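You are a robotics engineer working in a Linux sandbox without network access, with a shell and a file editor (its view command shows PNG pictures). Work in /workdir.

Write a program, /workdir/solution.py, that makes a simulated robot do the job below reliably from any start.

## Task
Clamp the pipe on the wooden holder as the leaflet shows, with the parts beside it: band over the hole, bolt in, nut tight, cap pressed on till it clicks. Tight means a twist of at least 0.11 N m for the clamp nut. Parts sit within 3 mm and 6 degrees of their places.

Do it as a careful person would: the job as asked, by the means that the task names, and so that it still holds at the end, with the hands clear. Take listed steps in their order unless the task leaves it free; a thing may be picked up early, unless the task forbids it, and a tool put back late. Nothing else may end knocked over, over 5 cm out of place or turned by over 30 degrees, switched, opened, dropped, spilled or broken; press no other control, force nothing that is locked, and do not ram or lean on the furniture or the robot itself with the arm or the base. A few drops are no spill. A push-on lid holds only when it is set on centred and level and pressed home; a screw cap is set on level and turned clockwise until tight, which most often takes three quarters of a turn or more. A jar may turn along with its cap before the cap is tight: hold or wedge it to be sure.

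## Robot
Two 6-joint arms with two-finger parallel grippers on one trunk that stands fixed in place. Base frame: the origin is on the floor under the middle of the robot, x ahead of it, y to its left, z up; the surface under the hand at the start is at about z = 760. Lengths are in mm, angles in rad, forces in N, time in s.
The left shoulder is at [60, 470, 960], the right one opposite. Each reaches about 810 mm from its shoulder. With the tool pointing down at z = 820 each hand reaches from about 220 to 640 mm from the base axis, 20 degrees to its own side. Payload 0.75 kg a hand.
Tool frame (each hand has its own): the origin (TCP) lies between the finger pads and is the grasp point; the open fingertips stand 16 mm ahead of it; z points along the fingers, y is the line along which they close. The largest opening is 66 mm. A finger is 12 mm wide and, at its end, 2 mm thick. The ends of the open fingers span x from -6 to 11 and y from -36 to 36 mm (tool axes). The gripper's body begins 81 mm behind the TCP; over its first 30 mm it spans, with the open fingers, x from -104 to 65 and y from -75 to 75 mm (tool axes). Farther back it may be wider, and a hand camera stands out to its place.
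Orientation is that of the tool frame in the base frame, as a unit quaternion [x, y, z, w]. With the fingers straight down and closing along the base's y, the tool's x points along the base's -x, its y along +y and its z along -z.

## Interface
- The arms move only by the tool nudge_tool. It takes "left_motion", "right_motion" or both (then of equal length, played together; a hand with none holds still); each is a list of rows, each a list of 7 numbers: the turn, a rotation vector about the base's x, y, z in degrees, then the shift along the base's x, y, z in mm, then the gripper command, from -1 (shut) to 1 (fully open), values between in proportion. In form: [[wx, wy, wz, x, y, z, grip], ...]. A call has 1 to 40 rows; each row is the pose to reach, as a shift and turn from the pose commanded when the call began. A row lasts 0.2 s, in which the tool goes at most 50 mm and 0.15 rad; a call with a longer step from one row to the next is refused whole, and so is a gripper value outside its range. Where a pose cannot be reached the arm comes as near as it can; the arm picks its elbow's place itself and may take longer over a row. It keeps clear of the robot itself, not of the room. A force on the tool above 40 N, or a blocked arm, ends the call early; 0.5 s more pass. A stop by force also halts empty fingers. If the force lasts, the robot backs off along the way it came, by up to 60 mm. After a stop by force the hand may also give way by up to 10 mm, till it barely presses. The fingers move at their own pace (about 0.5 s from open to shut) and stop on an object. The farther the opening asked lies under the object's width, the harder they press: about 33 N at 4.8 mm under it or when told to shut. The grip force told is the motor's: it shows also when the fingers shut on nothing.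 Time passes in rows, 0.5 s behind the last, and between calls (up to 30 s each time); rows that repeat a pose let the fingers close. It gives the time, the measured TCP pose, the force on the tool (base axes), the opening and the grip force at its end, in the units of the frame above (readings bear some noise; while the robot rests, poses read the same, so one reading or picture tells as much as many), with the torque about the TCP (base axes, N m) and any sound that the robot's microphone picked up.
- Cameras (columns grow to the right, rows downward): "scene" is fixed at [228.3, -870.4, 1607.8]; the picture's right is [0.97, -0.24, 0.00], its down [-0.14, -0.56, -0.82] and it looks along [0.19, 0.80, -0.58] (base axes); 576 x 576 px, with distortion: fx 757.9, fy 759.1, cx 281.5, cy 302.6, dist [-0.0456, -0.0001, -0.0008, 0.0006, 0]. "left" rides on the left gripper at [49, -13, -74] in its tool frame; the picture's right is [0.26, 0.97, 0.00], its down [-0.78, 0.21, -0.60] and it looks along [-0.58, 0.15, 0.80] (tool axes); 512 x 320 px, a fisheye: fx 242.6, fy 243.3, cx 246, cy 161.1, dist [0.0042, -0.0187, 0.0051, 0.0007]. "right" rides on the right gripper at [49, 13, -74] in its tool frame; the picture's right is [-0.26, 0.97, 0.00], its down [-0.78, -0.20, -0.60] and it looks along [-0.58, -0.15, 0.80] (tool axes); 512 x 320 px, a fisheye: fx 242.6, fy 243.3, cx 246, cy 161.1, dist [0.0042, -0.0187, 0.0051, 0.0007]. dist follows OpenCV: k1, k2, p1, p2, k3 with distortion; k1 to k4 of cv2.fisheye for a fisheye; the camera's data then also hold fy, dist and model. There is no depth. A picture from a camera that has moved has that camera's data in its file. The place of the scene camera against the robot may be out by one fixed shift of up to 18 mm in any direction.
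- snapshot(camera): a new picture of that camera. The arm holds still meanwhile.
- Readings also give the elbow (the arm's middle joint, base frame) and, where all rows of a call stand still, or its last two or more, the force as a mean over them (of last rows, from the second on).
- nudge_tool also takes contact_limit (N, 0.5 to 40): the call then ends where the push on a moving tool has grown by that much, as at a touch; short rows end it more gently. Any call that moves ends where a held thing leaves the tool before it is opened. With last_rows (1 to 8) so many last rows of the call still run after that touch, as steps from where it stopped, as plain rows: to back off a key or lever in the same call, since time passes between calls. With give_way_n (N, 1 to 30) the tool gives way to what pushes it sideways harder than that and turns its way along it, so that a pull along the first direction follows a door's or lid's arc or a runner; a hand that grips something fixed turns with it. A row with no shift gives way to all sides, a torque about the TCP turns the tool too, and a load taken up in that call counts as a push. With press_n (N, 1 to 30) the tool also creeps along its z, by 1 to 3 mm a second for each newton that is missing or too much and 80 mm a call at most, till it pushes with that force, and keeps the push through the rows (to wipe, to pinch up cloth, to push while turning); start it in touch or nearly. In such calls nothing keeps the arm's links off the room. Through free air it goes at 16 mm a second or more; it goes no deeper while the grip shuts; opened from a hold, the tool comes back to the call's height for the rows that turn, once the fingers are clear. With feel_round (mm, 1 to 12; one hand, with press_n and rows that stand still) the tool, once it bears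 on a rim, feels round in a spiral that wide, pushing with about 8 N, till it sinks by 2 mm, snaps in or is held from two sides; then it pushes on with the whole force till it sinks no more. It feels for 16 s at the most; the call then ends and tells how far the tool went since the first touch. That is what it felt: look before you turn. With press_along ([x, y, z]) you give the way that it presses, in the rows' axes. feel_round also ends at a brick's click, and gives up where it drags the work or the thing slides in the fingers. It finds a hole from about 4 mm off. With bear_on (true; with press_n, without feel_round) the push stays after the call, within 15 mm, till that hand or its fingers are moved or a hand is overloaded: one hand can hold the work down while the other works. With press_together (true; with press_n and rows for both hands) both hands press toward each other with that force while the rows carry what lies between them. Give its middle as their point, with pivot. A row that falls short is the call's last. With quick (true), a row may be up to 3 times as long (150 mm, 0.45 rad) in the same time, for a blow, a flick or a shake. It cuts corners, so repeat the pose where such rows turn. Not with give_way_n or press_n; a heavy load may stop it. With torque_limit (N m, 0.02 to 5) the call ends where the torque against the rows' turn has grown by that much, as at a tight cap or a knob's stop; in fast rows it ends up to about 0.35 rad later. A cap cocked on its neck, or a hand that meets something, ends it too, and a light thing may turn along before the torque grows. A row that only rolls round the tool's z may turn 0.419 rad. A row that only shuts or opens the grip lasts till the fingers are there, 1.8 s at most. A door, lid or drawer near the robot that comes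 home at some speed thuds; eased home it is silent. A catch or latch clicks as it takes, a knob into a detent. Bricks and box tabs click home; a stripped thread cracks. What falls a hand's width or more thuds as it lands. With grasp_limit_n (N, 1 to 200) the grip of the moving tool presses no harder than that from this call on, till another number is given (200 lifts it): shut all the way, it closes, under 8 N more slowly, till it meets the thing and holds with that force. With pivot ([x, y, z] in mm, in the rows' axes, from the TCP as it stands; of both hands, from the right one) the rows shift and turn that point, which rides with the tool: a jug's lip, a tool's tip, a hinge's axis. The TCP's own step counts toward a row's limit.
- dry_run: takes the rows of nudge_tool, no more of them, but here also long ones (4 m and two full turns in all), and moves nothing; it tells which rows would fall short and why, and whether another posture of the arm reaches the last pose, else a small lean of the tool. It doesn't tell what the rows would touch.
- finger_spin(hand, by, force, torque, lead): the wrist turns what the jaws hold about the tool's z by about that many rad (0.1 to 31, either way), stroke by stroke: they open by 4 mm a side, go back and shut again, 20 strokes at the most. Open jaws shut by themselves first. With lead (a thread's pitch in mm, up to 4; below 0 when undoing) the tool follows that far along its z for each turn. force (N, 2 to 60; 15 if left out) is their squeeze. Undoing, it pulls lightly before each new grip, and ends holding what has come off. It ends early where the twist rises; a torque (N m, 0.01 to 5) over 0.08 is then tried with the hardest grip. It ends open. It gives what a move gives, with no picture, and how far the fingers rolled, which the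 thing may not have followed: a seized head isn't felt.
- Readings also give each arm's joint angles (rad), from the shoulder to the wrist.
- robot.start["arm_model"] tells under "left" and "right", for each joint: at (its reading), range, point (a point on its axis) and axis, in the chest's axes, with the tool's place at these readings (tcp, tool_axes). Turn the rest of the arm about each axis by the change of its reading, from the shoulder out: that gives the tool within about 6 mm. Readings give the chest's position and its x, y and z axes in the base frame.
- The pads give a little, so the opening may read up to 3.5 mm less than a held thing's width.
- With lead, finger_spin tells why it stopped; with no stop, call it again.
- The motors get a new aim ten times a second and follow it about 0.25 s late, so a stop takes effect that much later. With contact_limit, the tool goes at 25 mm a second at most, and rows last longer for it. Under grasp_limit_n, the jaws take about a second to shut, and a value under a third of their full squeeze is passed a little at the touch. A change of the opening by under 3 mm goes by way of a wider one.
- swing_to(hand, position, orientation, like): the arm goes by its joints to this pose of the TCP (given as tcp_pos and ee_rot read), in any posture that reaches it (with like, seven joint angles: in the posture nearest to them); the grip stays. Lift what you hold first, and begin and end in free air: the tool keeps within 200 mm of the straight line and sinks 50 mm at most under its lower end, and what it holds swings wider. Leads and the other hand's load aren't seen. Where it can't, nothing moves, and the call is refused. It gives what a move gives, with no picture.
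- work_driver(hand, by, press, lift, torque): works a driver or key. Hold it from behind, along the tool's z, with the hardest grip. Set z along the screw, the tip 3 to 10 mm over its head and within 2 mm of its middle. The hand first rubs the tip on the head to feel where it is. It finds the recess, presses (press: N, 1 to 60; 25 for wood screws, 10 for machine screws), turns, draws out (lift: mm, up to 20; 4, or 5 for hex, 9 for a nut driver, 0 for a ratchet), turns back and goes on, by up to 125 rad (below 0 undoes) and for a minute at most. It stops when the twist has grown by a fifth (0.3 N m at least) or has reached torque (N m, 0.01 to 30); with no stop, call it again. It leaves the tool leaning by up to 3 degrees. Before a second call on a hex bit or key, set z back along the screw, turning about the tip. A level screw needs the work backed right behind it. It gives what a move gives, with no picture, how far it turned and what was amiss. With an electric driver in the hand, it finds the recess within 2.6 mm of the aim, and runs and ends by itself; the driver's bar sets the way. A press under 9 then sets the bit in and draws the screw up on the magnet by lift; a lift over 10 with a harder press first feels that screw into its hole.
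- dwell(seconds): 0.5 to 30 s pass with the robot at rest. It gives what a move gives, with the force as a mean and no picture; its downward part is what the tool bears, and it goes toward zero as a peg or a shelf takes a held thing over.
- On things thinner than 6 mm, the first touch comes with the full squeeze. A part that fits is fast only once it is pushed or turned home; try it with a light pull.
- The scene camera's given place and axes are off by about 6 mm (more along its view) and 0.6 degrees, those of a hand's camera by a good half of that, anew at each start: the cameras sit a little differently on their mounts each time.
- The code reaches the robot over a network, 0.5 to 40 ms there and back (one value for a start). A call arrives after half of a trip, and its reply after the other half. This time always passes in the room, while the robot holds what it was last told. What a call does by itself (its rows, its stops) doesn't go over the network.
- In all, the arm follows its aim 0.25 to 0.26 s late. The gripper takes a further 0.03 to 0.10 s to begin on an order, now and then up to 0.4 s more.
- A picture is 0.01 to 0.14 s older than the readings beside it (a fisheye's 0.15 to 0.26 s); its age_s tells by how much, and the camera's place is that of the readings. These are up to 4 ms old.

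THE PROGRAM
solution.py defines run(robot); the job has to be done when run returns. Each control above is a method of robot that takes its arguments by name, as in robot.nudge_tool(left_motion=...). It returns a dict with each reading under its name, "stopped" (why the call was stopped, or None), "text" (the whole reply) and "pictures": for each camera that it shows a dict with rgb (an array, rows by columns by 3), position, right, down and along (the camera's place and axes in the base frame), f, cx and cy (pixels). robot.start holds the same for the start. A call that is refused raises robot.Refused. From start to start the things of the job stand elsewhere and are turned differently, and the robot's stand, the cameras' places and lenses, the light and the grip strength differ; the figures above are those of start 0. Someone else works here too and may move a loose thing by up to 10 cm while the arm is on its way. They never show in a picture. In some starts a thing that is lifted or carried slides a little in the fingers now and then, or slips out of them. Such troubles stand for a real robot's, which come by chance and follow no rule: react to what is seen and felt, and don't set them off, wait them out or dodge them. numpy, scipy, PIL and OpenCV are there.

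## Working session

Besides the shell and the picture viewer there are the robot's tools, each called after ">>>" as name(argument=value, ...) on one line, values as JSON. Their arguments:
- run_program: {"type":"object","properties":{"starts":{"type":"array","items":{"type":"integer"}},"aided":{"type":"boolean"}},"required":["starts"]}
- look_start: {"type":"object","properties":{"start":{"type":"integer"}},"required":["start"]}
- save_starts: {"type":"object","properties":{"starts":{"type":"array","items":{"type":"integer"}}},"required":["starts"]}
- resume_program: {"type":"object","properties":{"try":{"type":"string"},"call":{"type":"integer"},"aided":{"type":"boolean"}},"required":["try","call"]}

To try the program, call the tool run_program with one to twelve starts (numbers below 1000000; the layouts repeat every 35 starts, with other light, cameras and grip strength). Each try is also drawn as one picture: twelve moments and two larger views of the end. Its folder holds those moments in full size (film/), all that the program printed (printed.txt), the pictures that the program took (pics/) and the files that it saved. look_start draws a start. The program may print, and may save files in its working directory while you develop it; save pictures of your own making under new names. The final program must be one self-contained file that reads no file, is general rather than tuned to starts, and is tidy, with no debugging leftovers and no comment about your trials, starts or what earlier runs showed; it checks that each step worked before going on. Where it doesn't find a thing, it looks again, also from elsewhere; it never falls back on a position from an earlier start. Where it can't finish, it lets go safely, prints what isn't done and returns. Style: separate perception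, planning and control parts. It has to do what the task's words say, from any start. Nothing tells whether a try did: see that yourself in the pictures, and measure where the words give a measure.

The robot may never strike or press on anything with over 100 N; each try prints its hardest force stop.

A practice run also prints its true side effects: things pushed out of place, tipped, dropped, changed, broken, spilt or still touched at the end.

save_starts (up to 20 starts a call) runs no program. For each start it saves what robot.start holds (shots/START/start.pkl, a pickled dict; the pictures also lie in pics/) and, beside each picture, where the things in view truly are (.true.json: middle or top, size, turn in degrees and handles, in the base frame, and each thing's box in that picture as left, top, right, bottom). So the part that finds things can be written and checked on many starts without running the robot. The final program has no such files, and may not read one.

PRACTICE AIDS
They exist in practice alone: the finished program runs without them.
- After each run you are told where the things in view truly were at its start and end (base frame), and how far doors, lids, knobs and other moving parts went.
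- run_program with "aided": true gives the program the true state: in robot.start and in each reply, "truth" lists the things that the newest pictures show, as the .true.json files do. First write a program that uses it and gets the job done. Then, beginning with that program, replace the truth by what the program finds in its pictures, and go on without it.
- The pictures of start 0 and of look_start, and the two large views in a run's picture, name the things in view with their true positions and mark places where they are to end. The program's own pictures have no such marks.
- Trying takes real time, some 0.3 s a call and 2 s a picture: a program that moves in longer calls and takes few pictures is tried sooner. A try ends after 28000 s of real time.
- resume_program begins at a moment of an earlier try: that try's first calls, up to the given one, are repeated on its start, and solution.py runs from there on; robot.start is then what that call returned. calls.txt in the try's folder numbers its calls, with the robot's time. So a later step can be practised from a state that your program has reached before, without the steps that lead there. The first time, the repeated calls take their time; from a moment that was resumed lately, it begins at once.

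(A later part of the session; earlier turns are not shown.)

```bash
cd /workdir; cat src/n_job.py
```

```text
# ======================================================================================
# The job
# ======================================================================================

AWAY = {'band': -Y, 'bolt': -X, 'nut': Z, 'cap': -Y}   # how each part comes off the holder again
WATCH = {   # what the other hand looks at: the point, the dip, and the bearings of left and right
    'band': ((0, PIPE_END + 10, PIPE_Z), 30, (-45, 30)),
    'bolt': ((-45, -20, 45), 20, (-40, 60)),
    'nut': ((BOLT_X, 0, 62), 20, (-40, 60)),
    'cap': ((0, PIPE_END, PIPE_Z), 30, (-45, 30)),
}
HOOK_DEPTHS = {'band': 2.5, 'cap': 0.0}   # how far over the pipe's end a mouth is when its lip is lowered
HOOK_Y = -38.5   # the band's slot is beside the block here, and its far prong still rests on it


class Fitting:
    """A part in one hand on its way to its place, while the other hand's camera watches.

    Places are poses of the part in the holder's frame.
    """

    def __init__(self, hands, side, name, turn_of_part):
        self.hands, self.belief, self.eyes = hands, hands.belief, hands.eyes
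        self.side, self.arm, self.name, self.turn = side, hands.arms[side], name, turn_of_part
        self.watched, self.in_plain_view = False, True
        self.grip = self.belief.at(name, side)

    @property
    def at(self):
        return self.belief.at(self.name, 'holder') @ inverse(self.turn)

    @property
    def nose(self):
        """The point of the part that goes in first, in the tool frame."""
        return (self.belief.at(self.name, self.side) @ MOUTHS.get(self.name, np.eye(4)))[:3, 3]

    def tool(self, place):
        tool = self.hands.held_at(self.side, self.belief.at('holder') @ place @ self.turn)
        reached = self.belief.tool_at(self.side, self.belief.joints_for(self.side, tool))
        if np.linalg.norm((reached - tool)[:3, 3]) > 6:
            raise Trouble(f'held like this, the {self.name} does not reach its place')
        return tool

    def approach(self, place):
        self.hands.make_way(self.side, [self.tool(p) for p in (place, *WORK[self.name])])
        self.hands.go(self.side, self.tool(place))
        self.look()

    def watch(self):
        point, dip, bearings = WATCH[self.name]
        side = other_side(self.side)
        self.watched = self.hands.view(side, apply(self.belief.at('holder'), point), 175,
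                                       bearing=bearings[SIDES.index(side)], dip=dip, stiffness=2)

    def move(self, places, pace, **how):
        tools = [self.tool(place) for place in np.reshape(places, (-1, 4, 4))]
        if not self.arm.line(tools, pace, **{'rest': 1, **how}):
            raise Trouble(f'the {self.name} ran into something')

    def step(self, place, within=1.0, pace=1.5):
        if not self.arm.step(self.tool(place), within, self.nose, pace, rest=1):
            raise Trouble(f'the {self.name} ran into something')

    def settle(self, place, within):
        self.arm.settle(self.tool(place), within, self.nose)

    def look(self, touched=False):
        """Takes pictures, and follows the holder, the band on it and the held part in them."""
        eyes, held = self.eyes, self.arm.holding
        pictures = [eyes.picture(side) for side in [self.side] + [other_side(self.side)] * self.watched]
        for picture in pictures:
            eyes.see(picture, 'holder')
        if 'band' in self.belief.mounted and held != 'band' and self.name != 'cap':
            eyes.find_band_on_pipe(pictures)
        if touched:
            eyes.allow_swing(held)
        if held:
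            eyes.see_held(pictures, held, self.in_plain_view)
        return pictures

    def check_grip(self):
        """A part that has swung in the fingers will do only where the hand has room to lean."""
        if angle_between(self.grip, self.belief.at(self.name, self.side)) < 16 * DEG:
            return
        tools = [self.tool(place) for place in WORK[self.name]]
        if self.name == 'bolt' or self.hands.planner.room(self.side, tools).min() < 3:
            raise Trouble(f'the {self.name} has swung in the fingers')

    def back_out(self):
        away = AWAY[self.name]
        way = away @ (WORK[self.name][0][:3, 3] - self.at[:3, 3])
        if way > -5:
            self.arm.relax()
            self.move(pose((way + 5) * away) @ self.at, 4)

    def leave(self, opening, way=45.0):
        """Lets go of the part, which now is on the holder, and looks at it from a little way off."""
        self.hands.let_go(self.side, opening)
        self.belief.mounted.add(self.name)
        self.hands.back_off(self.side, way)
        return self.look()


class Job:
    """The four steps of the leaflet, each of which checks its work and can be tried again."""

    def __init__(self, robot):
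        self.hands = Hands(robot)
        self.belief, self.eyes, self.scout = self.hands.belief, self.hands.eyes, Scout(self.hands)
        self.steps = {'band': self.fit_band, 'bolt': self.fit_bolt, 'nut': self.fit_nut, 'cap': self.fit_cap}
        self.done, self.work, self.clicked = set(), None, False
        self.nut_allowances = iter((2.1, 2.5))   # a first result near the limit is bettered

    def place_of(self, name):
        return self.belief.at(name, 'holder')

    @property
    def band_y(self):
        return self.place_of('band')[1, 3]

    @property
    def band_roll(self):
        return roll_of(self.place_of('band'))

    def fetch(self, name):
        """Gets a part into a hand that can bring it to its place."""
        hands, chooser, misses = self.hands, self.hands.chooser, 0
        for _ in range(9):
            mounted = name in self.belief.mounted
            if not mounted:
                self.scout.locate(name)
            plan = chooser.plan(name, direct=mounted)
            if plan is None:
                if not mounted:
                    self.scout.shun(name)
                raise Lost(f'no arm can bring the {name} to its place')
            side, grasp, alike, stop = plan
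            self.belief.reframe(name, alike)
            if not hands.pick(side, name, grasp, FAINT if misses else CLEAR):
                misses += 1
                if misses % 3 == 0:
                    self.scout.shun(name)
                continue
            if not mounted:
                hands.lift(side)
            if stop is not None:
                hands.put_down(side, stop)
                continue
            turn_of_part = chooser.turn_as_mounted(name) if mounted else chooser.turn_at_work(side, name, grasp)
            if turn_of_part is not None:
                self.work = Fitting(hands, side, name, turn_of_part)
                return self.work
            hands.lay_aside(side)
        raise Trouble(f'the {name} did not get into the right hand')

    def slip_on(self, work):
        """Hooks a part's upper lip over the pipe's end, levels the part and pushes it on."""
        work.approach(on_pipe(work.name, -18, 5, NOSES[work.name]))
        work.watch()
        work.look()
        for deeper, beside in ((0, 0.8), (-2, 2), (1.5, 0.8), (-1, -0.5)):
            if self.try_mouth(work, NOSES[work.name], HOOK_DEPTHS[work.name] + deeper, beside):
                return
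        raise Trouble(f'the {work.name} did not go onto the pipe')

    def try_mouth(self, work, nose, depth, beside):
        """A soft arm glances off the pipe's end to one side, so the mouth is aimed a little to the other."""
        def place(*how, share=1.0):
            return pose(share * beside * (X if work.side == 'left' else -X)) @ on_pipe(work.name, *how)

        work.move(place(-10, 5, nose), 4)
        work.look()
        work.check_grip()
        work.settle(place(-8, 5, nose), (1, 2.5, 1.5))
        work.move([place(depth, 5, nose), place(depth + 2, -3, nose), place(9, -2, 4),
                   place(16, -0.5, share=0)], 2, touching=True)
        work.look(touched=True)
        if is_on_pipe(work.name, work.at, 9):
            return True
        work.move(place(-13, 5, nose), 4, touching=True)
        work.look(touched=True)
        return False

    # ---- the band ----

    def fit_band(self):
        work = self.fetch('band')
        if 'band' in self.belief.mounted:
            work.watch()
        else:
            self.slip_on(work)
            self.belief.mounted.add('band')
        along = self.belief.at('holder')[:3, 1]
        for nose, force in ((0, 2), (4, 6), (-4, 9), (8, 12)):   # only half on the pipe, a band jams easily
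            if depth_on_pipe('band', work.at) < 25:
                work.move(on_pipe('band', 28, 0, nose), 2, touching=True, force=force * along)
        for y in (max(self.band_y, -55), -1):
            if self.band_y < -8:
                work.move(pose((0, y, PIPE_Z - 0.5)) @ spin(Y, DEG), 5, touching=True, force=5 * along)
            work.look()
        for _ in range(4):
            if abs(self.band_y) < 1.3:
                break
            work.arm.shove(pose(-self.band_y * along) @ work.arm.tool, (np.inf, 0.9, np.inf))
            work.look()
        work.leave(45)
        if abs(self.band_y) > 2.7 or self.band_roll < DROOP - 6:
            raise Trouble('the band is not over the hole')

    # ---- the bolt ----
    # The loose band's lower lug lies on the block, so that the bolt's head cannot get under it
    # there. The band is therefore pushed to the block's edge, hooked from below, and brought back.

    def fit_bolt(self):
        work = self.fetch('bolt')
        if 'bolt' in self.belief.mounted:
            work.in_plain_view = False
            work.watch()
            work.move(pose(2 * Z) @ work.at, 1.5)
            self.square_neck(work)
        else:
            work.approach(pose((-43, self.band_y + 28, 82)))
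            work.watch()
            self.shove_band(work)
            self.hook_band(work)
        self.carry_band(work)
        self.seat_bolt(work)

    def watch_band(self, work):
        work.look()
        if work.in_plain_view:
            work.check_grip()
        if self.band_roll < DROOP - 10:
            raise Trouble('the band has fallen off the block')

    def berth(self):
        """The x at which the bolt goes round the lugs: closer to them where the socket stands near."""
        x, y = self.place_of('socket')[:2, 3] if 'socket' in self.belief.known else (np.inf, 0)
        aside = y - np.clip(y, HOOK_Y - 3, HOOK_Y + 35)
        return next((out for out in (-66, -63, -60, -58) if np.hypot(out - x, aside) > 24), -56.5)

    def shove_band(self, work):
        """Pushes the band along with the bolt's neck; the head passes between the lugs."""
        def place(y, x=-42.5, z=43.7):
            return pose((x, y, z))

        x, _, z = work.at[:3, 3]
        work.move([place(self.band_y + 28, x, np.clip(z, 45, 70)), place(self.band_y + 28, z=45)], 6)
        work.look()
        work.settle(place(self.band_y + 28), (2, 4, 1.3))
        if self.band_y > -25:
            work.move(place(-13), 4, rest=2)
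            self.watch_band(work)
        for _ in range(6):
            if self.band_y < HOOK_Y + 1.7:
                work.move(place(self.band_y + 26, self.berth(), 44.3), 5)
                return
            y = min(work.at[1, 3], self.band_y + 20.4) + HOOK_Y + 0.3 - self.band_y
            work.arm.shove(work.tool(place(y)), (4, 1.2, 3), work.nose)
            self.watch_band(work)
        raise Trouble('the band did not slide')

    def hook_band(self, work):
        """Brings the bolt's head up under the lower lug, and its neck into the slot."""
        def place(x, beside=0.0, z=None):
            grip = apply(self.belief.at(work.side, 'bolt'), BOLT_PAD)[2]
            y = np.clip(self.band_y, HOOK_Y - 3, HOOK_Y) - beside
            return pose((max(x, down), y, z or 42.4 - grip / 2))

        out = self.berth()
        down = min(out, -59)
        for _ in range(4):
            work.move(pose((out, HOOK_Y - 2, 44)), 5)
            self.watch_band(work)
            if self.band_y > HOOK_Y + 3:
                self.shove_band(work)
                continue
            work.settle(place(down, 2, 44), (-58 - down, 2.5, 4))
            work.move([place(-65, 2), place(-61, 1)], 5)
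            self.watch_band(work)
            work.settle(place(-60), (2, 1, 1))
            work.step(place(-50))
            self.watch_band(work)
            work.step(pose((-49, self.band_y, 40.5)), (1, 1, 2))
            self.watch_band(work)
            if self.band_roll > DROOP + 3:
                work.in_plain_view = False
                inside = pose((-41.5, self.band_y, 40.5))
                work.step(inside)
                self.square_neck(work, pose(Y) @ inside)
                if work.at[0, 3] > -45:
                    return
            work.move([pose((x, HOOK_Y + 1.5, 42)) for x in (work.at[0, 3], down)], 3)
            work.in_plain_view = True
            self.watch_band(work)
        raise Trouble('the bolt did not get under the lug')

    def square_neck(self, work, toward=None):
        """Turns the bolt to and fro, so that the slot's sides set its neck square in the fingers."""
        place = work.at if toward is None else toward
        work.move([place @ spin(Z, angle * DEG) for angle in (9, -9, 0)], 5, touching=toward is not None)
        self.watch_band(work)

    def carry_band(self, work):
        for _ in range(5):
            x, y = min(work.at[0, 3], BOLT_X - 3), work.at[1, 3] - self.band_y
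            if abs(self.band_y) > 10:
                work.move([pose((x, work.at[1, 3], 41.5)), pose((x, y - 1, 41.5))], 3)
            else:
                work.settle(pose((x, y, BOLT_Z + 1.3)), (2, 1, 0.9))
            self.watch_band(work)
            if abs(self.band_y) < 1.3 and abs(work.at[2, 3] - BOLT_Z - 1.3) < 1.2:
                return
        if abs(self.band_y) > 2.7:
            raise Trouble('the band did not come along with the bolt')

    def seat_bolt(self, work):
        y = work.at[1, 3] - self.band_y
        work.step(pose((BOLT_X - 6.5, y, BOLT_Z + 1.5)))
        self.square_neck(work)
        work.step(pose((BOLT_X - 2.5, y, BOLT_Z + 1.3)))
        work.step(pose((BOLT_X + 1, y, BOLT_Z + 1)))
        work.step(pose((min(BOLT_X + 0.5, work.at[0, 3] + 1), y, BOLT_Z - 0.5)), (1, 1, 1.5), 1)
        work.leave(24)
        if not self.scout.review(('band', 'bolt')).get('bolt'):
            raise Trouble('the bolt is not in the slot')
        if self.place_of('bolt')[0, 3] < BOLT_X - 5.5 or abs(self.band_y) > 6:
            raise Trouble('the bolt is not home')

    # ---- the nut ----

    def fit_nut(self):
        spanner = self.reach_for_nut() if 'nut' in self.belief.mounted else None
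        spanner = spanner or self.start_nut(self.fetch('nut'))
        spanner.tighten()
        spanner.true_up()
        self.hands.back_off(spanner.arm.side)
        self.scout.review(('band', 'bolt', 'nut'))
        allowed = next(self.nut_allowances, 2.9)
        if abs(self.band_y) > allowed or self.place_of('nut')[0, 3] < BOLT_X - allowed:
            raise Trouble('the tight nut is not in its place')

    def reach_for_nut(self):
        """Goes back to a nut that is on the bolt, and loosens it a little; None if it is not there."""
        height = max(NUT_SEAT, self.place_of('nut')[2, 3] - 1.5)
        spanner = min((Spanner(Fitting(self.hands, side, 'nut', np.eye(4)), height) for side in SIDES),
                      key=lambda spanner: spanner.lean)
        self.work = work = spanner.work
        spanner.book()
        work.arm.set_gap(NUT_GAP, 1)
        self.hands.go(work.side, spanner.stance(30, spanner.bearing))
        work.watch()
        self.eyes.find_nut_on_bolt(work.look()[:1])
        flats = spanner.bearing + wrap(yaw_of(self.belief.at('nut')) - spanner.bearing, FLAT)
        work.arm.line(spanner.stance(16, flats), 4)
        work.arm.settle(spanner.stance(15, flats), (1.2, 1.2, 3), NUT_PAD)
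        work.arm.step(spanner.stance(1, flats), (1, 1, 2), NUT_PAD, 3)
        if not spanner.feel_for_nut():
            self.belief.drop('nut')
            self.hands.back_off(work.side)
            return None
        spanner.turn(-FLAT / 2)
        spanner.release()
        return spanner

    def start_nut(self, work):
        """Sets the nut on the bolt and turns it; if it has caught, it lifts the band's lugs."""
        def place(height, beside=0.0):
            x, y, _ = self.place_of('bolt')[:3, 3]
            return pose((x + beside, y, BOLT_Z + BOLT_H + height))

        spanner = Spanner(work)
        inward = pose(-1.2 * turn(Z * spanner.bearing)[:, 0])   # a hand that is held up swings outward
        work.approach(place(25))
        work.in_plain_view = False
        spanner.book()
        work.watch()
        for beside in (0, 0, -2.5, 2, -5):
            work.move(place(11, beside), 4)
            work.look()
            work.settle(place(6, beside), (1.5, 1.5, 1.5))
            work.look()
            work.settle(place(5, beside), (0.8, 0.8, 2.5))
            work.step(inward @ place(-4, beside), (0.7, 0.7, 3))
            spanner.height = THREAD_START
            spanner.note_pivot()
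            spanner.turn(FLAT)
            work.turn = pose(rot=self.place_of('nut')[:3, :3])
            work.step(pose(7 * Z) @ work.at, (1, 1, 2))
            work.look()
            if self.band_roll > 5:
                break
            work.turn = spin(Z, yaw_of(work.turn))
            work.move([place(14), place(14) @ spin(Z, FLAT)], 6)
            work.turn = spin(Z, yaw_of(self.place_of('nut')))
        else:
            raise Trouble('the nut did not catch the thread')
        work.step(pose((BOLT_X, work.at[1, 3] - self.band_y, THREAD_START - 0.5)))
        work.arm.unhand()
        self.belief.mounted.add('nut')
        spanner.release()
        return spanner

    # ---- the cap ----

    def fit_cap(self):
        work = self.fetch('cap')
        work.arm.heard = ''
        if 'cap' in self.belief.mounted:
            work.watch()
        else:
            self.slip_on(work)
        work.move(on_pipe('cap', CAP_DEPTH + 2, -0.3), 2, touching=True, rest=2)
        self.press_cap(work)
        if not self.eyes.find_cap_on_pipe(work.leave(50, 60)) or not self.cap_is_home():
            raise Trouble('the cap is not home')

    def press_cap(self, work):
        work.look()
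        if not is_on_pipe('cap', work.at, 8):
            raise Trouble('the cap is not on the pipe')
        along = self.belief.at('holder')[:3, 1]
        for force in (11, 18, 24, 31, 38, None):
            self.clicked = any(sound in work.arm.heard for sound in ('snap', 'click'))
            if self.clicked:
                return
            if force:
                work.arm.push(force * along, self.belief.at('cap')[:3, 3])
        raise Trouble('the cap did not click')

    def cap_is_home(self):
        return self.clicked and depth_on_pipe('cap', self.place_of('cap')) > CAP_DEPTH - 3

    # ---- the whole ----

    def free_hands(self):
        """Sets down or lets go of what the hands hold, and brings them out of the way."""
        hands, work = self.hands, self.work
        for side, arm in hands.arms.items():
            if arm.holding and arm.holding not in self.belief.mounted:
                if work and work.name == arm.holding:
                    work.back_out()
                hands.lay_aside(side)
            elif arm.holding:
                hands.let_go(side, arm.gap + 14)
            elif arm.gap < NUT_GAP - 2:
                arm.set_gap(NUT_GAP)
            if hands.planner.room(side, arm.tool)[0] < 12:
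                hands.back_off(side)
        hands.planner.booked = {side: [] for side in SIDES}
        for side in SIDES:
            hands.park(side)

    def take_stock(self, name):
        """After a step went wrong: sees what is on the holder, and which steps still stand."""
        belief, doubtful = self.belief, {}
        if name in belief.slots and (name not in belief.known or name in belief.mounted - {'nut'}):
            doubtful[name] = self.place_of(name)
        if self.work and name == 'nut' and name not in belief.mounted:
            doubtful['bolt'] = self.place_of('bolt')
        self.work = None
        seen = self.scout.review(belief.mounted.union(doubtful))
        if 'nut' in doubtful:   # it shows poorly on the bolt, so the fingers will feel for it there
            seen['nut'] = seen.get('bolt') and np.linalg.norm((doubtful['nut'] - WORK['nut'][0])[:3, 3]) < 25
        for part, there in seen.items():
            if there:
                belief.mounted.add(part)
            elif part in doubtful:
                belief.put(part, 'holder', doubtful[part], spread(30, 30))
                belief.drop(part)
        self.done &= belief.mounted
        if 'band' in self.done and (self.band_roll < DROOP - 10
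                                    or self.band_y < -10 and 'bolt' not in belief.known):
            self.done.discard('band')
        if 'cap' in belief.mounted and self.cap_is_home():
            self.done.add('cap')

    def missing(self):
        return [name for name in self.steps if name not in self.done]

    def run(self):
        failed, patience = None, 16
        while patience > 0:
            name = failed
            try:
                if failed:
                    self.free_hands()
                if self.hands.chooser.bare is None:
                    self.scout.look_round()
                elif failed:
                    self.take_stock(failed)
                for name in self.missing():
                    self.steps[name]()
                    self.done.add(name)
                    self.work = None
                break
            except Trouble as trouble:
                print(f'Setback: {trouble}.')
                failed = name or 'band'
                patience -= 5 if isinstance(trouble, Lost) else 1
        self.finish()

    def finish(self):
        for _ in range(3):
            try:
                self.free_hands()
                break
            except Trouble as trouble:
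                print(f'Setback: {trouble}.')
        print('Not done: ' + ', '.join(self.missing()) + '.' if self.missing() else 'The pipe is clamped.')


def run(robot):
    Job(robot).run()
```

```bash
cd /workdir; cat src/k_control.py src/m_spanner.py
```

```text
# ======================================================================================
# Control: one arm
# ======================================================================================

SCATTER = np.array([2.7, 2.9, 3.9, 0, 0, 0]) * 1e-3      # how surely a big joint stops where it should
STIFFNESS = np.array([72, 360, 430, 108, 144, 27]) * 1e3   # N mm a radian
MOST_LEAD = 0.13   # a joint that trails its aim by much more counts as blocked
BIG = np.array([1, 1, 1, 0, 0, 0])
WRIST = np.array([0, 0, 0, 1, 1, 0])
ROLL = np.eye(6)[5]
SWING = 0.62       # how far a leaning hand swings round a nut, either way
OPEN_GAP = 66.0
FINGERTIPS = TIP_Z * Z


class Trouble(Exception):
    """A step did not work."""


class Lost(Trouble):
    """A thing is not where a hand could get at it."""


def sag(q):
    """How far gravity pulls the joints from their aims."""
    upper, fore = np.sin(q[1] + 0.196), np.sin(q[1] + q[2])
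    hand = fore * np.cos(q[4]) + np.cos(q[1] + q[2]) * np.cos(q[3]) * np.sin(q[4])
    return np.array([0, 16.3 * upper + 11.4 * fore + 0.6 * hand, 10.6 * fore + 6.7 * hand, 0, 0, 0]) * 1e-3


def play(q):
    """By how much each aim must lead before friction lets its joint move."""
    return np.array([4.7, 2.06 + 520 * abs(sag(q)[1]), 7.2, 1.5, 0.5, 5]) * 1e-3


class Arm:
    """Moves one arm; poses are true poses of the tool in the base frame.

    The joints are springs with friction: aim is where the motors were last sent, and target is
    where the joints were meant to get by that.
    """

    def __init__(self, robot, belief, side):
        self.robot, self.belief, self.side = robot, belief, side
        self.reply, self.heard, self.holding, self.partner = robot.start, '', None, None
        self.grip = float(np.clip(2 * self.gap / OPEN_GAP - 1, -1, 1))
        self.mount = inverse(forward(side, self._read())) @ Picture(robot.start['pictures'][side]).told
        belief.add_arm(side, self._read(), self.mount)
        self._anchor(DOWN)

    @property
    def q(self):
        return self.belief.joints[self.side]

    @property
    def lead(self):
        """How far the joints' springs are wound."""
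        return self.aim - self._aim_for(self.q)

    @property
    def tool(self):
        return self.belief.at(self.side)

    @property
    def gap(self):
        return self.reply[self.side + '_finger_gap']

    @property
    def twist(self):
        """The torque with which the wrist turns clockwise, in N m."""
        return -self.tool[:3, 2] @ self.reply[self.side + '_moment']

    def _read(self):
        """The joint angles, refined by the finer reading of the tool's place."""
        q = joints_of(self.side, self.reply)
        tool, _, motion = chain(self.side, q)
        rate = motion[:3] - skew(tool[:3, 3]) @ motion[3:]
        miss = self.reply[self.side + '_tcp_pos'] - tool[:3, 3]
        return q + rate.T @ np.linalg.solve(rate @ rate.T + 200 ** 2 * np.eye(3), miss)

    def _anchor(self, rot=None):
        """At the start and after a stop, the motors hold the arm where it stands."""
        told = forward(self.side, self.q - sag(self.q))
        self.aim = solve(self.side, pose(told[:3, 3] - 2 * Z, told[:3, :3] if rot is None else rot))
        self.target, self.bias = self.q, np.zeros(6)

    def _aim_for(self, q):
        """The aim at which joints without friction would come to rest at these readings."""
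        return q - sag(q) - self.bias

    def notice(self, reply):
        self.reply = reply
        self.belief.moved(self.side, self._read())

    def _send(self, aims, **options):
        """Plays joint aims as rows; tells whether they all ran."""
        steps = [self.aim]
        for aim in np.maximum(aims, (-9, -9, STRAIGHTEST, -9, -9, -9)):
            way = twist_of(inverse(forward(self.side, steps[-1])) @ forward(self.side, aim))
            n = int(max(np.linalg.norm(way[:3]) / 42, np.linalg.norm(way[3:]) / 0.14)) + 1
            steps += list(np.linspace(steps[-1], aim, n + 1)[1:])
        for first in range(0, len(steps) - 1, 40):
            start, *tools = (forward(self.side, aim) for aim in steps[first:first + 41])
            rows = [np.r_[rotvec_of(tool[:3, :3] @ start[:3, :3].T) / DEG, tool[:3, 3] - start[:3, 3],
                          self.grip].tolist() for tool in tools]
            try:
                reply = self.robot.nudge_tool(**{self.side + '_motion': rows}, **options)
            except self.robot.Refused as refusal:
                raise Trouble(f'a move was refused: {refusal}') from refusal
            self.aim = steps[first + len(rows)]
            self.notice(reply)
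            self.partner.notice(reply)
            self.heard += str(reply.get('heard') or '')
            ran = not reply['stopped'] and 'out of reach' not in reply['text']
            if not ran:
                self._anchor()
                break
        if self.holding and (self.gap < 3 or 'left the tool' in (reply['stopped'] or '')):
            name = self.unhand()
            self.belief.drop(name)
            raise Trouble(f'the {name} slipped out of the fingers')
        return ran

    def unhand(self):
        """The held part moves with the hand no longer; tells its name."""
        name, self.holding = self.holding, None
        self.belief.hang(name, 'holder')
        return name

    def follow(self, path, rest=0, touching=False, force=np.zeros(3)):
        """Goes through joint readings, leading each joint by the play of its friction.

        A force is added to what the hand exerts anyway; it keeps a sliding part from binding.
        """
        before = last = self.target if touching else self.q
        wound = self._wound(force, apply(self.tool, FINGERTIPS))
        lead, aims = np.clip(self.aim - self._aim_for(last), -play(last), play(last)), []
        for q in path:
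            lead = lead + (np.sign(q - last) * play(q) - lead) * np.minimum(1, np.abs(q - last) / 0.002)
            lead = np.where(q == last, 0, lead)
            last = self.target = q
            aims.append(self._aim_for(q) + lead + wound)
        ran = self._send(aims + aims[-1:] * rest)
        if ran and not touching:
            driven = BIG * (np.abs(lead) > 0.85 * play(last)) * (np.abs(self.q - before) > 0.004)
            self._learn(driven * np.clip(last - self.q, -0.006, 0.006))
            self._trim()
        return ran

    def _learn(self, short):
        """Joints that fall short in free air hint that the aim is not quite where it is reckoned."""
        wrist, reckoned = (chain(self.side, self.aim - share * short)[1][3] for share in (0.15, 0))
        self.aim = solve(self.side, pose(wrist - reckoned) @ forward(self.side, self.aim))

    def _trim(self):
        """The wrist has little friction, so a free hand shows well how far from its aim it rests."""
        self.bias = self.bias - 0.2 * WRIST * np.clip(self.lead, -0.008, 0.008)

    def line(self, goals, pace=20.0, rest=0, touching=False, **how):
        """Goes straight to a pose, or through several, by pace mm a row."""
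        tools = [self.belief.tool_at(self.side, self.target) if touching else self.tool]
        for goal in np.reshape(goals, (-1, 4, 4)):
            start = tools[-1]
            way = twist_of(inverse(start) @ goal)
            n = int(max(np.linalg.norm(way[:3]), 120 * np.linalg.norm(way[3:])) / pace) + 1
            tools += [slerp(start, goal, (k + 1) / n) for k in range(n)]
        path = self.belief.joints_for(self.side, tools[1:])
        path[:, 5] = np.unwrap(np.r_[self.q[5], path[:, 5]])[1:].clip(-3.1, 3.1)
        return self.follow(path, rest, touching, **how)

    def _rate(self, spot):
        """How a point that rides with the tool moves with the joints, and how the tool turns."""
        motion = chain(self.side, self.q + self.belief.values[self.side + ' arm'])[2]
        return np.vstack([motion[:3] - skew(spot) @ motion[3:], motion[3:]])

    def _wound(self, force, spot):
        """How far the joints' springs are wound when the hand exerts a force at a spot."""
        return self._rate(spot)[:3].T @ force / STIFFNESS

    def miss(self, goal, point=FINGERTIPS):
        """The shift that a point of the tool still lacks, and the turn."""
        tool = self.tool
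        return np.r_[apply(goal, point) - apply(tool, point), rotvec_of(goal[:3, :3] @ tool[:3, :3].T)]

    def step(self, goal, within=1.0, point=FINGERTIPS, pace=12.0, rest=0):
        """Goes a short way, sparing the big joints where the wrist will do.

        within tells how much a miss matters along x, y and z.
        """
        weights = np.r_[np.ones(3) / within, np.full(3, 30.0)]
        way = self.miss(goal, point)
        miss, rate = weights * way, weights[:, None] * self._rate(apply(self.tool, point))
        options = []
        for used in itertools.product((0, 1), (0, 1), (0, 1), [1], [1], [1]):
            moves = rate * used
            step = np.linalg.solve(moves.T @ moves + 8 ** 2 * np.eye(6), moves.T @ miss) * used
            options.append((np.sum((miss - rate @ step) ** 2) + np.sum((moves * SCATTER) ** 2), step))
        step = min(options, key=lambda option: option[0])[1]
        step += BIG * np.sign(step) * np.clip(np.sign(step) * self.lead - play(self.q), 0, 0.006)
        n = int(max(np.linalg.norm(way[:3]) / pace, np.abs(step).sum() / 0.08)) + 1
        self.target = self.q
        return self.follow(np.linspace(self.q, self.q + step, n + 1)[1:], rest, True)

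    def settle(self, goal, within=1.0, point=FINGERTIPS, tries=7):
        """Steps toward a pose till it is reached within so many mm; tells whether it was."""
        for attempt in range(tries + 1):
            miss = self.miss(goal, point)
            if np.linalg.norm(np.r_[miss[:3] / within, 12 * miss[3:]]) < 1 + 0.12 * attempt:
                return True
            if attempt == tries or not self.step(goal, within, point):
                break
            self._trim()
        return False

    def shove(self, goal, within, point=FINGERTIPS, most=(0.5, 3, 0)):
        """Settles a hand that slides something, adding up to most mm that friction kept back of a step."""
        extra = np.zeros(3)
        for _ in range(4):
            if np.all(np.abs(self.miss(goal, point)[:3]) < within):
                return
            self.step(pose(extra) @ goal, (1, 1, 1.5), point, 2, rest=1)
            miss = self.miss(goal, point)[:3]
            extra = np.clip(miss + extra * (extra * miss > 0), np.negative(most), most)

    def slack(self):
        """The aim at which the joints are unwound, so that the hand stays where it is."""
        self.target = self.q
        return self._aim_for(self.q) + (1 - BIG) * np.clip(self.lead, -0.003, 0.003)

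    def roll(self, angle, pivot, pace=0.13, unwind=True, sway=0.0, **options):
        """Turns the downward hand clockwise round a point of it; tells whether it went all the way.

        Only the wrist moves, and near the middle of its range the waist too, by sway times as much.
        """
        start = np.where(ROLL, self.aim, self.slack()) if unwind else self.aim
        first = self.tool
        wrist = np.linalg.inv(self._rate(apply(first, pivot))[[0, 1, 5], 3:])
        angles = np.linspace(0, angle, int(abs(angle) / pace) + 2)[1:]
        aims = start + np.outer(angles, ROLL)
        aims[:, 0] += sway * (np.clip(aims[:, 5], -SWING, SWING) - np.clip(start[5], -SWING, SWING))
        for (aim, turned), _ in itertools.product(zip(aims, angles), range(3)):
            tool = self.belief.tool_at(self.side, self.q + aim - start)
            short = wrap(heading_of(first) - turned - heading_of(tool))
            aim[3:] += wrist @ np.r_[apply(first - tool, pivot)[:2], short]
        self.target = self.target + aims[-1] - start
        aims[:, 0] += unwind * np.sign(aims[:, 0] - start[0]) * play(start)[0]
        return self._send(aims, **options)

    def push(self, force, spot):
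        """Winds the joints so that the hand presses with this force where it bears on something."""
        wound = self._wound(force, spot)
        lead = np.clip(wound + np.clip(wound, -play(self.q), play(self.q)), -MOST_LEAD, MOST_LEAD)
        self.target = self.q
        return self._send(np.linspace(self.aim, self._aim_for(self.q) + lead, 7)[1:])

    def relax(self):
        self._send([self.slack()] * 2)

    def set_gap(self, gap, rows=2):
        self.grip = float(np.clip(2 * gap / OPEN_GAP - 1, -1, 1))
        if self._send([self.slack()] * rows) or self._send([self.slack()] * rows):
            drift = BIG * (self.q - self.target)
            self._learn(np.clip(-2 * drift, -0.012, 0.012) * (np.abs(drift) > 0.0035))
            if gap:
                self._trim()
        return self.gap

# ======================================================================================
# Control: running the nut down with the fingers
# ======================================================================================

PITCH = 1.59
FLAT = np.pi / 3
NUT_GAP = 24.0   # the fingers clear the nut's corners, and still pass the band's tube
TIGHT = 0.25     # N m as read: the 0.11 asked for, the wrist's own friction, and a margin


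class Spanner:
    """Turns the nut stroke by stroke with the wrist alone.

    The fingertips stay just over the lug. Bolt and band slide along with the nut, so it also serves
    as the handle by which they are kept in their places.
    """

    def __init__(self, work, height=THREAD_START):
        self.work, self.arm, self.belief, self.height = work, work.arm, work.belief, height
        self.pivot = NUT_PAD   # the point of the hand that lies on the nut's axis
        self.bearing = np.arctan2(*(self.belief.at('bolt')[:3, 3] - SHOULDERS[work.side])[1::-1])
        self.lean, self.sway = 0, 0.0
        while self.lean < 14 and solve(work.side, self.stance(0, self.bearing))[2] < 0.72:
            self.lean += 2
        self.most_flats = 5 if self.lean < 3 else 3 if self.lean < 7 else 1
        if self.most_flats == 1:
            self.sway = 0.41 * np.tan(self.lean * DEG)

    def stance(self, over=0.0, heading=None):
        """The tool's pose for turning the nut. A hand that must lean far keeps its jaws level."""
        x, y, _ = self.belief.at('nut' if 'nut' in self.belief.mounted else 'bolt', 'holder')[:3, 3]
        z = NUT_SEAT + 5.9 + 0.5 * max(0, self.height - NUT_SEAT) + self.lean / 12 + over
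        swing = wrap((heading_of(self.arm.tool) if heading is None else heading) - self.bearing)
        aside = np.tan(np.clip(swing, -SWING, SWING)) if self.sway else 0
        rot = turn(Z * self.bearing) @ turn((aside * X - Y) * self.lean * DEG) @ turn(Z * swing) @ DOWN
        return pose(apply(self.belief.at('holder'), (x, y, z)), rot) @ pose(-NUT_PAD)

    def book(self):
        """Keeps the other arm away from all that the hand sweeps."""
        self.work.hands.make_way(self.arm.side, self.stance(5, self.bearing) @ turns(8))

    @property
    def held(self):
        """The x and y on the holder of the nut that the fingers hold."""
        return apply(self.belief.at(self.arm.side, 'holder'), self.pivot)[:2]

    def note_pivot(self):
        """The fingers centre the nut between them, but not along their width."""
        nut = self.belief.at('nut', self.arm.side)
        x = apply(nut, (0, 0, NUT_H / 2))[0]
        self.pivot = np.r_[np.clip(x, 0, 2 * NUT_PAD[0]), NUT_PAD[1:]]

    def feel_for_nut(self, flats=0):
        """Turns the open hand back for a stroke of so many flats; tells whether it closed on the nut."""
        arm = self.arm
        arm.settle(self.stance(), (2.2, 2.2, 2), NUT_PAD, 3)
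        back = np.round(arm.q[5] / FLAT + min(flats / 2 + 0.1, 2.3))
        if back:
            arm.roll(-FLAT * back, NUT_PAD, sway=self.sway)
        for lower in (0, 1.5):
            goal = self.stance(-lower)
            if not arm.settle(goal, 1.3, NUT_PAD, 10) and np.linalg.norm(arm.miss(goal, NUT_PAD)[:3]) > 4:
                raise Trouble('the fingers did not get to the nut')
            if 11 < arm.set_gap(0, 3) < 17:
                self.note_pivot()
                return True
            arm.set_gap(NUT_GAP)
        return False

    def take_hold(self, flats=0):
        if not self.feel_for_nut(flats):
            raise Trouble('the fingers did not find the nut')

    def slide(self, place, within, **how):
        """Slides the held nut to an x and y on the holder."""
        way = self.belief.at('holder')[:3, :2] @ (place - self.held)
        self.arm.shove(pose(way) @ self.arm.tool, (*within, np.inf), self.pivot, **how)

    def centre(self, nearly_down):
        """Keeps the bolt in the slot and the band over the hole.

        A push on the slot's end would tip the bolt or raise the lugs, until the nut holds both down.
        """
        x = self.held[0]
        if nearly_down:
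            self.slide((max(x, BOLT_X + 0.3), 0), (1.0, 1.2), most=(3, 3, 0))
            if self.held[0] < BOLT_X - 1.2:   # the bolt's neck binds in the slot
                self.arm.push(6 * self.belief.at('holder')[:3, 0], apply(self.arm.tool, self.pivot))
                self.arm.relax()
        elif roll_of(self.belief.at('band', 'holder')) > 5:
            self.slide((min(x, BOLT_X - 2.5), self.held[1]), (1.0, 3))
        else:
            self.slide((max(x, BOLT_X - 1.5), 0), (2.0, 4))

    def turn(self, angle, **options):
        """Turns the held nut; tells whether it went all the way."""
        before = self.arm.q[5]
        free = self.arm.roll(angle, self.pivot, sway=self.sway, **options)
        self.height -= PITCH * (self.arm.q[5] - before) / (1 + self.sway) / (2 * np.pi)
        if self.arm.gap < 11:
            raise Trouble('the fingers slipped off the nut')
        return free

    def wrench(self):
        """Turns on by small steps, short of slipping over the corners; tells whether the nut stood the twist."""
        arm, gap, most = self.arm, self.arm.gap, 0.0
        for k in range(12):
            self.turn(1.6 * DEG, unwind=k == 0)
            most = max(most, arm.twist)
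            giving = most > TIGHT and arm.twist < most - 0.04
            if most > TIGHT + 0.07 or giving or arm.gap > gap + 0.5 or arm.q[5] > 3.05:
                break
        return most > TIGHT

    def release(self):
        """Opens the fingers, and sees where nut and band have got to."""
        eyes, x = self.work.eyes, self.held[0]
        self.arm.set_gap(NUT_GAP)
        from_above = self.work.look()[:1]
        eyes.bolt_in_slot(x)
        eyes.find_nut_on_bolt(from_above, [max(NUT_SEAT, self.height)], 0.15)

    def tighten(self):
        """Runs the nut down till it stands the twist, and does so again in a fresh grip."""
        firm = False
        for _ in range(48 // self.most_flats + 10):
            free_flats = int((self.height - NUT_SEAT - 0.4) / (PITCH / 6))
            nearly_down = free_flats < 1
            flats = 0 if firm else min(2 if nearly_down else free_flats, self.most_flats)
            self.take_hold(flats)
            stiff = firm or self.height < NUT_SEAT - 1
            if not firm:
                self.centre(nearly_down)
                stiff |= not self.turn(flats * FLAT / 2 - self.arm.q[5],
                                       pace=0.06 if nearly_down else 0.13, torque_limit=0.1)
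            before, firm = firm, stiff and self.wrench()
            self.release()
            if before and firm:
                return
        raise Trouble('the nut did not get tight')

    def true_up(self):
        """Takes the tight nut as a handle, and leaves the band right over the hole."""
        for _ in range(4):
            y = np.mean([self.belief.at(name, 'holder')[1, 3] for name in ('band', 'nut')])
            if abs(y) < 1.3:
                return
            self.take_hold()
            self.slide((self.held[0], 0), (3, 0.7))
            self.release()
```

```bash
cd /workdir; cat src/m_handling.py; cat tmp/ed1.py; cat hooks.py; cat sm.sh tl.sh
```

```text
# ======================================================================================
# Control: moving, taking and setting down
# ======================================================================================

SURE = {'band': 0.3, 'bolt': 0.37, 'nut': 0.36, 'cap': 0.34}   # the support that leaves no doubt of a part
CLEAR, FAINT = 0.8, 0.6   # the shares of it that a part has in fair light, and in shade or glare


class Hands:
    """Both arms with their cameras, and what they do with any part."""

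    def __init__(self, robot):
        self.robot, self.belief = robot, Belief()
        self.arms = {side: Arm(robot, self.belief, side) for side in SIDES}
        for side in SIDES:
            self.arms[side].partner = self.arms[other_side(side)]
        self.eyes = Eyes(robot, self.belief, self.arms)
        self.planner = Planner(self.belief, self.arms)
        self.chooser = Chooser(self.belief, self.planner)

    def go(self, side, goal):
        if not self.arms[side].follow(self.planner.route(side, goal), rest=2):
            raise Trouble(f'the {side} arm was stopped on its way')

    def park(self, side):
        home = pose((290, 340 if side == 'left' else -330, 1040), DOWN)
        if np.linalg.norm(self.arms[side].miss(home)[:3]) > 40:
            self.go(side, home)

    def make_way(self, side, tools):
        """Books these poses for an arm, and parks the other one if it is near them."""
        other = other_side(side)
        self.planner.booked = {side: list(self.belief.joints_for(side, tools)), other: []}
        if self.planner.room(other, self.arms[other].tool, ignore=BULK)[0] < 30:
            self.park(other)

    def view(self, side, point, distance, **way):
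        """Brings a camera to where it sees a point; tells whether there is such a place."""
        if self.arms[side].gap < OPEN_GAP - 8:
            self.arms[side].set_gap(OPEN_GAP, 1)
        goal = self.planner.view(side, point, distance, **way)
        if goal is not None:
            self.go(side, goal)
        return goal is not None

    def sure(self, name):
        """The support that leaves no doubt of a loose part; less of a lying bolt's shape is known."""
        return SURE[name] * (0.8 if name == 'bolt' and self.belief.at(name)[2, 2] < 0.5 else 1)

    def sight(self, side, name, share):
        """Takes aim at a part; tells whether it is still there."""
        picture = self.eyes.picture(side)
        if name not in self.belief.mounted:
            return self.eyes.see(picture, name, share * self.sure(name))
        return self.eyes.see(picture, 'holder') + self.eyes.see(picture, name)

    def pick(self, side, name, grasp, share):
        """Closes a hand on a part; tells whether the part was still there."""
        arm, belief = self.arms[side], self.belief

        def goal(back=0.0):
            return pose(0.5 * back * Z) @ belief.at(name) @ grasp.at @ pose(-0.5 * back * Z)

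        self.chooser.tried[side].append(goal())
        self.make_way(side, [goal(70), goal()])
        arm.set_gap(grasp.opening + 12, 1)
        self.go(side, goal(70))
        for back in (28, 10):
            if not self.sight(side, name, share):
                self.back_off(side)
                return False
            arm.line(goal(back), 12, rest=1)
        arm.set_gap(grasp.opening, 1)
        self.sight(side, name, share)
        arm.settle(goal(8), (1.5, 1.5, 4))
        arm.step(goal(1), (1, 1, 2), pace=3, rest=1)
        arm.settle(goal(), (1.4, 1.4, 1.0), tries=5)
        if abs(arm.set_gap(0, 3) + 0.5 - grasp.width) > 3:
            arm.set_gap(grasp.opening)
            self.back_off(side)
            return False
        self.chooser.tried[side].clear()
        arm.holding = name
        belief.hang(name, side)
        belief.loosen(name, spread(1.0, 2.0))
        return True

    def lift(self, side):
        arm = self.arms[side]
        arm.line(pose(35 * Z) @ arm.tool, 9, rest=2)
        self.check_hold(side)

    def check_hold(self, side):
        self.eyes.see_held([self.eyes.picture(side)], self.arms[side].holding)

    def let_go(self, side, opening):
        arm = self.arms[side]
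        arm.relax()
        self.belief.loosen(arm.unhand(), spread(0.8, 2.0))
        arm.set_gap(opening)

    def back_off(self, side, way=45.0):
        arm = self.arms[side]
        arm.line(pose(0.5 * way * Z) @ arm.tool @ pose(-0.5 * way * Z), 8, rest=1)

    def held_at(self, side, at):
        """The tool's pose that brings the held part to a pose."""
        return at @ self.belief.at(side, self.arms[side].holding)

    def put_down(self, side, at):
        arm, name = self.arms[side], self.arms[side].holding
        self.make_way(side, [self.held_at(side, at)])
        self.go(side, self.held_at(side, pose(25 * Z) @ at))
        self.check_hold(side)
        arm.line(self.held_at(side, pose(7 * Z) @ at), 6, rest=1)
        arm.settle(self.held_at(side, pose(6 * Z) @ at), 3)
        for _ in range(3):
            above = self.belief.at(name)[2, 3] - at[2, 3]
            if above < 0.3:
                break
            arm.line(pose(-(above + 2) * Z) @ arm.tool, 2, touching=True, rest=1)
        self.let_go(side, arm.gap + 14)
        self.eyes.on_table(name, pose(np.r_[self.belief.at(name)[:2, 3], at[2, 3]], at[:3, :3]), 2, 3)
        self.back_off(side)

    def lay_aside(self, side):
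        """Sets down what a hand holds wherever there is room."""
        name = self.arms[side].holding
        at = self.chooser.free_place(side, name, self.arms[side].gap)
        if at is None:
            raise Trouble(f'there is no place to set the {name} down')
        self.put_down(side, at)
import re
def sub(f,a,b,n=1):
    p='/workdir/src/'+f;s=open(p).read()
    assert s.count(a)>=1,(f,a)
    assert n==0 or s.count(a)==n,(f,a,s.count(a))
    open(p,'w').write(s.replace(a,b))
def cut(f,a,b,new=''):
    """replace from the start of a up to (not including) b; b None = end of file"""
    p='/workdir/src/'+f;s=open(p).read()
    assert s.count(a)==1,(f,a,s.count(a))
    i=s.index(a);j=len(s) if b is None else s.index(b,i+1)
    open(p,'w').write(s[:i]+new+s[j:])
# ---------------- dev hooks ----------------
import pickle as _pk, copy as _copy, time as _time, json as _json, traceback as _tb, resource as _res
np.set_printoptions(precision=2,suppress=True,linewidth=200)
import builtins as _bi
_logf=open('log.txt','w');_picf=open('pics.stream','wb');_callf=open('calls.stream','wb')
def print(*a,**k): _bi.print(*a,**k,file=_logf); _logf.flush()
def _dump(f,x): _pk.dump(x,f);f.flush()
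_CAP=1200
class _Cap(Exception): pass
_D=dict(grip={},truth={},fresh=set(),calls=0,wall={},H=None,t0=_time.time(),lay=None,moved={})
_NAMES=dict(band='steel band clamp',bolt='short carriage bolt',nut='clamp nut',cap='white end cap',socket='tall socket',leaflet='clamp leaflet')
_BACK={v:k for k,v in _NAMES.items()}
def _v(v,f='%.1f'): return '('+' '.join(f%x for x in v)+')'
def _tw(t): d=twist_of(t); return _v(d[:3])+_v(d[3:]/DEG)
def _slim(rep): return {a:b for a,b in rep.items() if a not in('pictures','truth','text')}
class _Robot:
    def __init__(s,r):
        _dump(_callf,('start',{},_slim(r.start),0)); s._r=r; s.start=r.start; s.Refused=r.Refused; s._note(r.start)
        if 'nut' in _D['truth']:
            HT=_json.load(open('/workdir/holder_true.json'))
            for k in HT:
                tt=[t for c in('scene','left','right') for t in _json.load(open(f'/workdir/shots/{k}/pics/000_{c}.true.json'))['things'] if t['name']=='clamp nut']
                if np.allclose(tt[0]['centre'],_D['truth']['nut']['centre'],atol=1.5): _D['lay']=int(k);_D['H']=np.r_[HT[k][:2],760];print('LAYOUT',k,HT[k][:2])
    def _note(s,rep):
        if rep.get('truth') is not None: _D['fresh']=set()
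        for t in rep.get('truth',[]) or []:
            n=_BACK.get(t['name'],t['name']);o=_D['truth'].get(n);B=_D.get('B')
            if o and B and np.linalg.norm(np.subtract(o['centre'],t['centre']))>8 and n not in _D['grip'] and B.parents.get(n)=='holder' and n not in B.mounted: print('  MOVED',n,o['centre'],'->',t['centre'],t['yaw'],t['tilt'],'at #%d'%_D['calls'])
            _D['truth'][n]=t;_D['fresh'].add(n)
            if B and B.parents.get(n) not in SIDES: _D['grip'].pop(n,None)
    def __getattr__(s,k):
        f=getattr(s._r,k)
        def g(**kw):
            if _D['calls']>=_CAP: raise _Cap()
            _D['calls']+=1;t=_time.time()
            rep=f(**kw); t=_time.time()-t; s._note(rep); _dump(_callf,(k,kw,_slim(rep),t))
            w=_D['wall'].setdefault(k,[0,0]);w[0]+=1;w[1]+=t
            head=' '.join(l for l in rep['text'].split('\n') if not l.startswith(('time_s','left_','right_','chest')) and 'joints allow a turn' not in l and 'stops so far' not in l)
            if k!='snapshot' and (rep['stopped'] or head): print('  #%d %s: %s'%(_D['calls'],k,head[:200].replace('\n',' ')))
            return rep
        return g
_MID=dict(band=(-16,0,0),bolt=(0,0,15),nut=(0,0,4.15),cap=(0,0,13.5),socket=(0,0,32),leaflet=(0,0,94))
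def _state(B,n):
    h=B.at(n,'holder');c=apply(h,_MID[n]);x=_v(h[:3,3])
    x+=' r%.1f y%.0f'%(roll_of(h),yaw_of(h)/DEG) if n=='band' else ' t%.0f y%.0f'%(np.arccos(np.clip(h[2,2],-1,1))/DEG,yaw_of(h)/DEG)
    if n in _D['fresh'] and _D['H'] is not None:
        t=_D['truth'][n];x+=' E'+_v(c-(t['centre']-_D['H']))+' T t%d y%d'%(t['tilt'],t['yaw']+90*(n in('band','nut','leaflet')))
    if B.parents[n] in SIDES and n in _D['grip']: x+=' slip'+_v(twist_of(inverse(_D['grip'][n])@B.at(n,B.parents[n]))*[1,1,1,57,57,57],'%.0f')
    return x
def _lean(B): return dict(B.__dict__,cov=None)
_pic0=Eyes.picture
def _picture(self,side,data=None):
    _D['B']=self.belief
    data=data or self.robot.snapshot(camera=side)['pictures'][side]
    p=_pic0(self,side,data); p.no=_D['calls']; p.key=(p.no,side); p.fits={}
    _dump(_picf,dict(kind='pic',key=p.key,no=p.no,side=side,data=dict(data,rgb=cv2.imencode('.png',np.asarray(data['rgb']))[1]),gap=self.arms[side].gap,gaps={s:a.gap for s,a in self.arms.items()},holding={s:a.holding for s,a in self.arms.items()},before=self.belief.__dict__,truth={k:_D['truth'][k] for k in _D['fresh']},H=_D['H'],where=[f.name for f in _tb.extract_stack()[-9:-1]]))
    return p
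Eyes.picture=_picture
_fit0=Eyes.fit
def _fit(self,picture,name,*a,**k):
    f=_fit0(self,picture,name,*a,**k); picture.fits[name]=f; return f
Eyes.fit=_fit
_see0=Eyes.see
def _see(self,picture,name,*a,**k):
    pre=self.belief.at(name,picture.camera); ok=_see0(self,picture,name,*a,**k); f=picture.fits[name]
    d=twist_of(inverse(pre)@self.belief.at(name,picture.camera));B=self.belief
    if name!='holder' or not ok or np.linalg.norm(d[:3])>2.5: print('  #%d %s %s %s %.2f n%d d%.1f/%.0f %s'%(picture.no,picture.side[0],name,'ok' if ok else 'NO',f.support,f.count,np.linalg.norm(d[:3]),np.linalg.norm(d[3:])/DEG,'' if name=='holder' else _state(B,name)))
    _dump(_picf,dict(kind='see',key=picture.key,name=name,fit=f.__dict__,after=_lean(B))); return ok
Eyes.see=_see
_hang0=Belief.hang
def _hang(self,name,parent):
    _hang0(self,name,parent)
    if parent in SIDES: _D['grip'][name]=self.at(name,parent)
Belief.hang=_hang
def _wrap(cls,k,show,before=None):
    f=getattr(cls,k)
    def g(self,*a,**kw):
        if before: print('%s #%d t%.0f'%(before(self,*a,**kw),_D['calls'],_time.time()-_D['t0']))
        n=_D['calls'];r=f(self,*a,**kw);t=show and show(self,r,_D['calls']-n,*a,**kw)
        if t: print('  #%d %s %s'%(_D['calls'],k,t))
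        return r
    setattr(cls,k,g)
def _F(s): return ' F'+_v(s.reply[s.side+'_contact_force'],'%.0f')
def _err(s,goal):
    m=s.miss(np.reshape(goal,(-1,4,4))[-1])
    return _v(-m[:3])+_v(-m[3:]/DEG)+_F(s)
def _tip(s): return _v(apply(s.belief.at(s.side,'holder'),(0,0,TIP_Z)))
_wrap(Arm,'settle',lambda s,r,n,goal,*a,**k:'%s %s n%d q2 %.2f %s'%(s.side[0],r,n,s.q[2],_err(s,goal)) if n>0 else '')
_wrap(Arm,'step',lambda s,r,n,goal,*a,**k:'%s %s tip%s'%(s.side[0],_err(s,goal),_tip(s)) if k.get('rest') or len(a)>3 else '')
_wrap(Arm,'line',lambda s,r,n,goal,*a,**k:'%s %s tip%s'%(s.side[0],_err(s,goal),_tip(s)) if k.get('touching') or (s.holding and (a[:1] or [20])[0]<=6) else '')
_wrap(Arm,'set_gap',lambda s,r,n,gap,*a,**k:'%s %.1f f %.1f'%(s.side[0],r,s.reply[s.side+'_finger_force']) if gap==0 or abs(r-gap)>2 else '')
_wrap(Arm,'roll',lambda s,r,n,a,*b,**k:'%.0f %s q5 %.3f lag %.0f M %.2f gap %.1f tip%s'%(a/DEG,r,s.q[5],1000*s.lead[5],s.twist,s.gap,_tip(s))+_F(s))
_wrap(Arm,'push',lambda s,r,n,f,*a,**k:'%s%s tip%s lead%s'%(_v(f,'%.0f'),_F(s),_tip(s),_v(s.lead*1000,'%.0f')))
_wrap(Survey,'find',lambda s,r,n,name,*a,**k:'%s %.2f %s n%d'%(name,r[0],None if r[1] is None else (_v((s.belief.at(None,'holder')@r[1])[:3,3],'%.0f'),'T',name in _D['truth'] and _D['H'] is not None and _v(_D['truth'][name]['centre']-_D['H'],'%.0f')),len(s.pictures)))
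_wrap(Chooser,'plan',lambda s,r,n,name,*a,**k:'%s %s'%(name,r and (r[0],GRASPS[name].index(r[1]),r[3] is not None and _v((s.belief.at(None,'holder')@r[3])[:3,3],'%.0f'))))
_wrap(Scout,'review',lambda s,r,n,*a,**k:str(r))
_wrap(Scout,'inspect',lambda s,r,n,*a,**k:'%.2f'%r)
_wrap(Eyes,'mouth_vote',lambda s,r,n,*a,**k:'%.3f'%r)
for _c,_ks in ((Job,'fit_band fit_bolt fit_nut fit_cap free_hands take_stock slip_on shove_band hook_band carry_band seat_bolt start_nut press_cap reach_for_nut square_neck'),(Scout,'look_round locate inspect'),(Hands,'pick put_down lay_aside'),(Spanner,'tighten wrench true_up centre'),(Fitting,'leave back_out')):
    for _k in _ks.split():
        _wrap(_c,_k,None,lambda s,*a,_k=_k,**k:_k.upper()+' '+' '.join(x for x in a if isinstance(x,str)))
_go0=Hands.go
def _go(self,side,goal):
    arm=self.arms[side];drops=_D.setdefault('drops',_json.load(open('/workdir/drops.json')).get(str(_D['lay']),{}))
    how=drops.pop(arm.holding,None) if arm.holding else None
    if how is not None:
        print('DROP',arm.holding,how,'#%d'%_D['calls'])
        if isinstance(how,list):
            B=self.belief;path=self.planner.route(side,pose(apply(B.at('holder'),how)-(goal@B.at(arm.holding,side))[:3,3])@goal);k=len(path)
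        else:
            path=self.planner.route(side,goal);k=max(1,int(len(path)*how))
        arm.follow(path[:k]);arm.grip=float(2*(arm.gap+12)/66-1);arm.follow(path[k-1:k+3]);arm.set_gap(0,3)
    _go0(self,side,goal)
Hands.go=_go
_run0=run
def run(robot):
    try: _run0(_Robot(robot))
    except _Cap: print('CAPPED')
    except Exception: print(_tb.format_exc());raise
    finally:
        print('END calls',_D['calls'],'wall %.0f cpu %.0f mem %.0f'%(_time.time()-_D['t0'],_time.process_time(),_res.getrusage(0).ru_maxrss/1024),{k:(v[0],round(v[1])) for k,v in _D['wall'].items()})
#!/bin/bash
# sm.sh run : summary of all starts of a run
for d in /workdir/runs/$1_start*; do echo "== $(basename $d) $(grep LAYOUT $d/log.txt) $(grep -E '^FIT_' $d/log.txt | awk '{printf "%s%s ",substr($1,5,2),$2}')"; grep -E "Setback|END|Not done|CAPPED|MOVED|Trace|review.*False|limit at|blocked" $d/log.txt | cut -c1-${W:-110}; done
#!/bin/bash
# tl.sh run first last : log between call numbers, without plain successful looks
awk -v a=$2 -v b=$3 '{ if (match($0,/#[0-9]+/)) n=substr($0,RSTART+1,RLENGTH-1)+0; if (n>=a && n<=b) print }' /workdir/runs/$1/log.txt | cut -c1-${W:-150}
```

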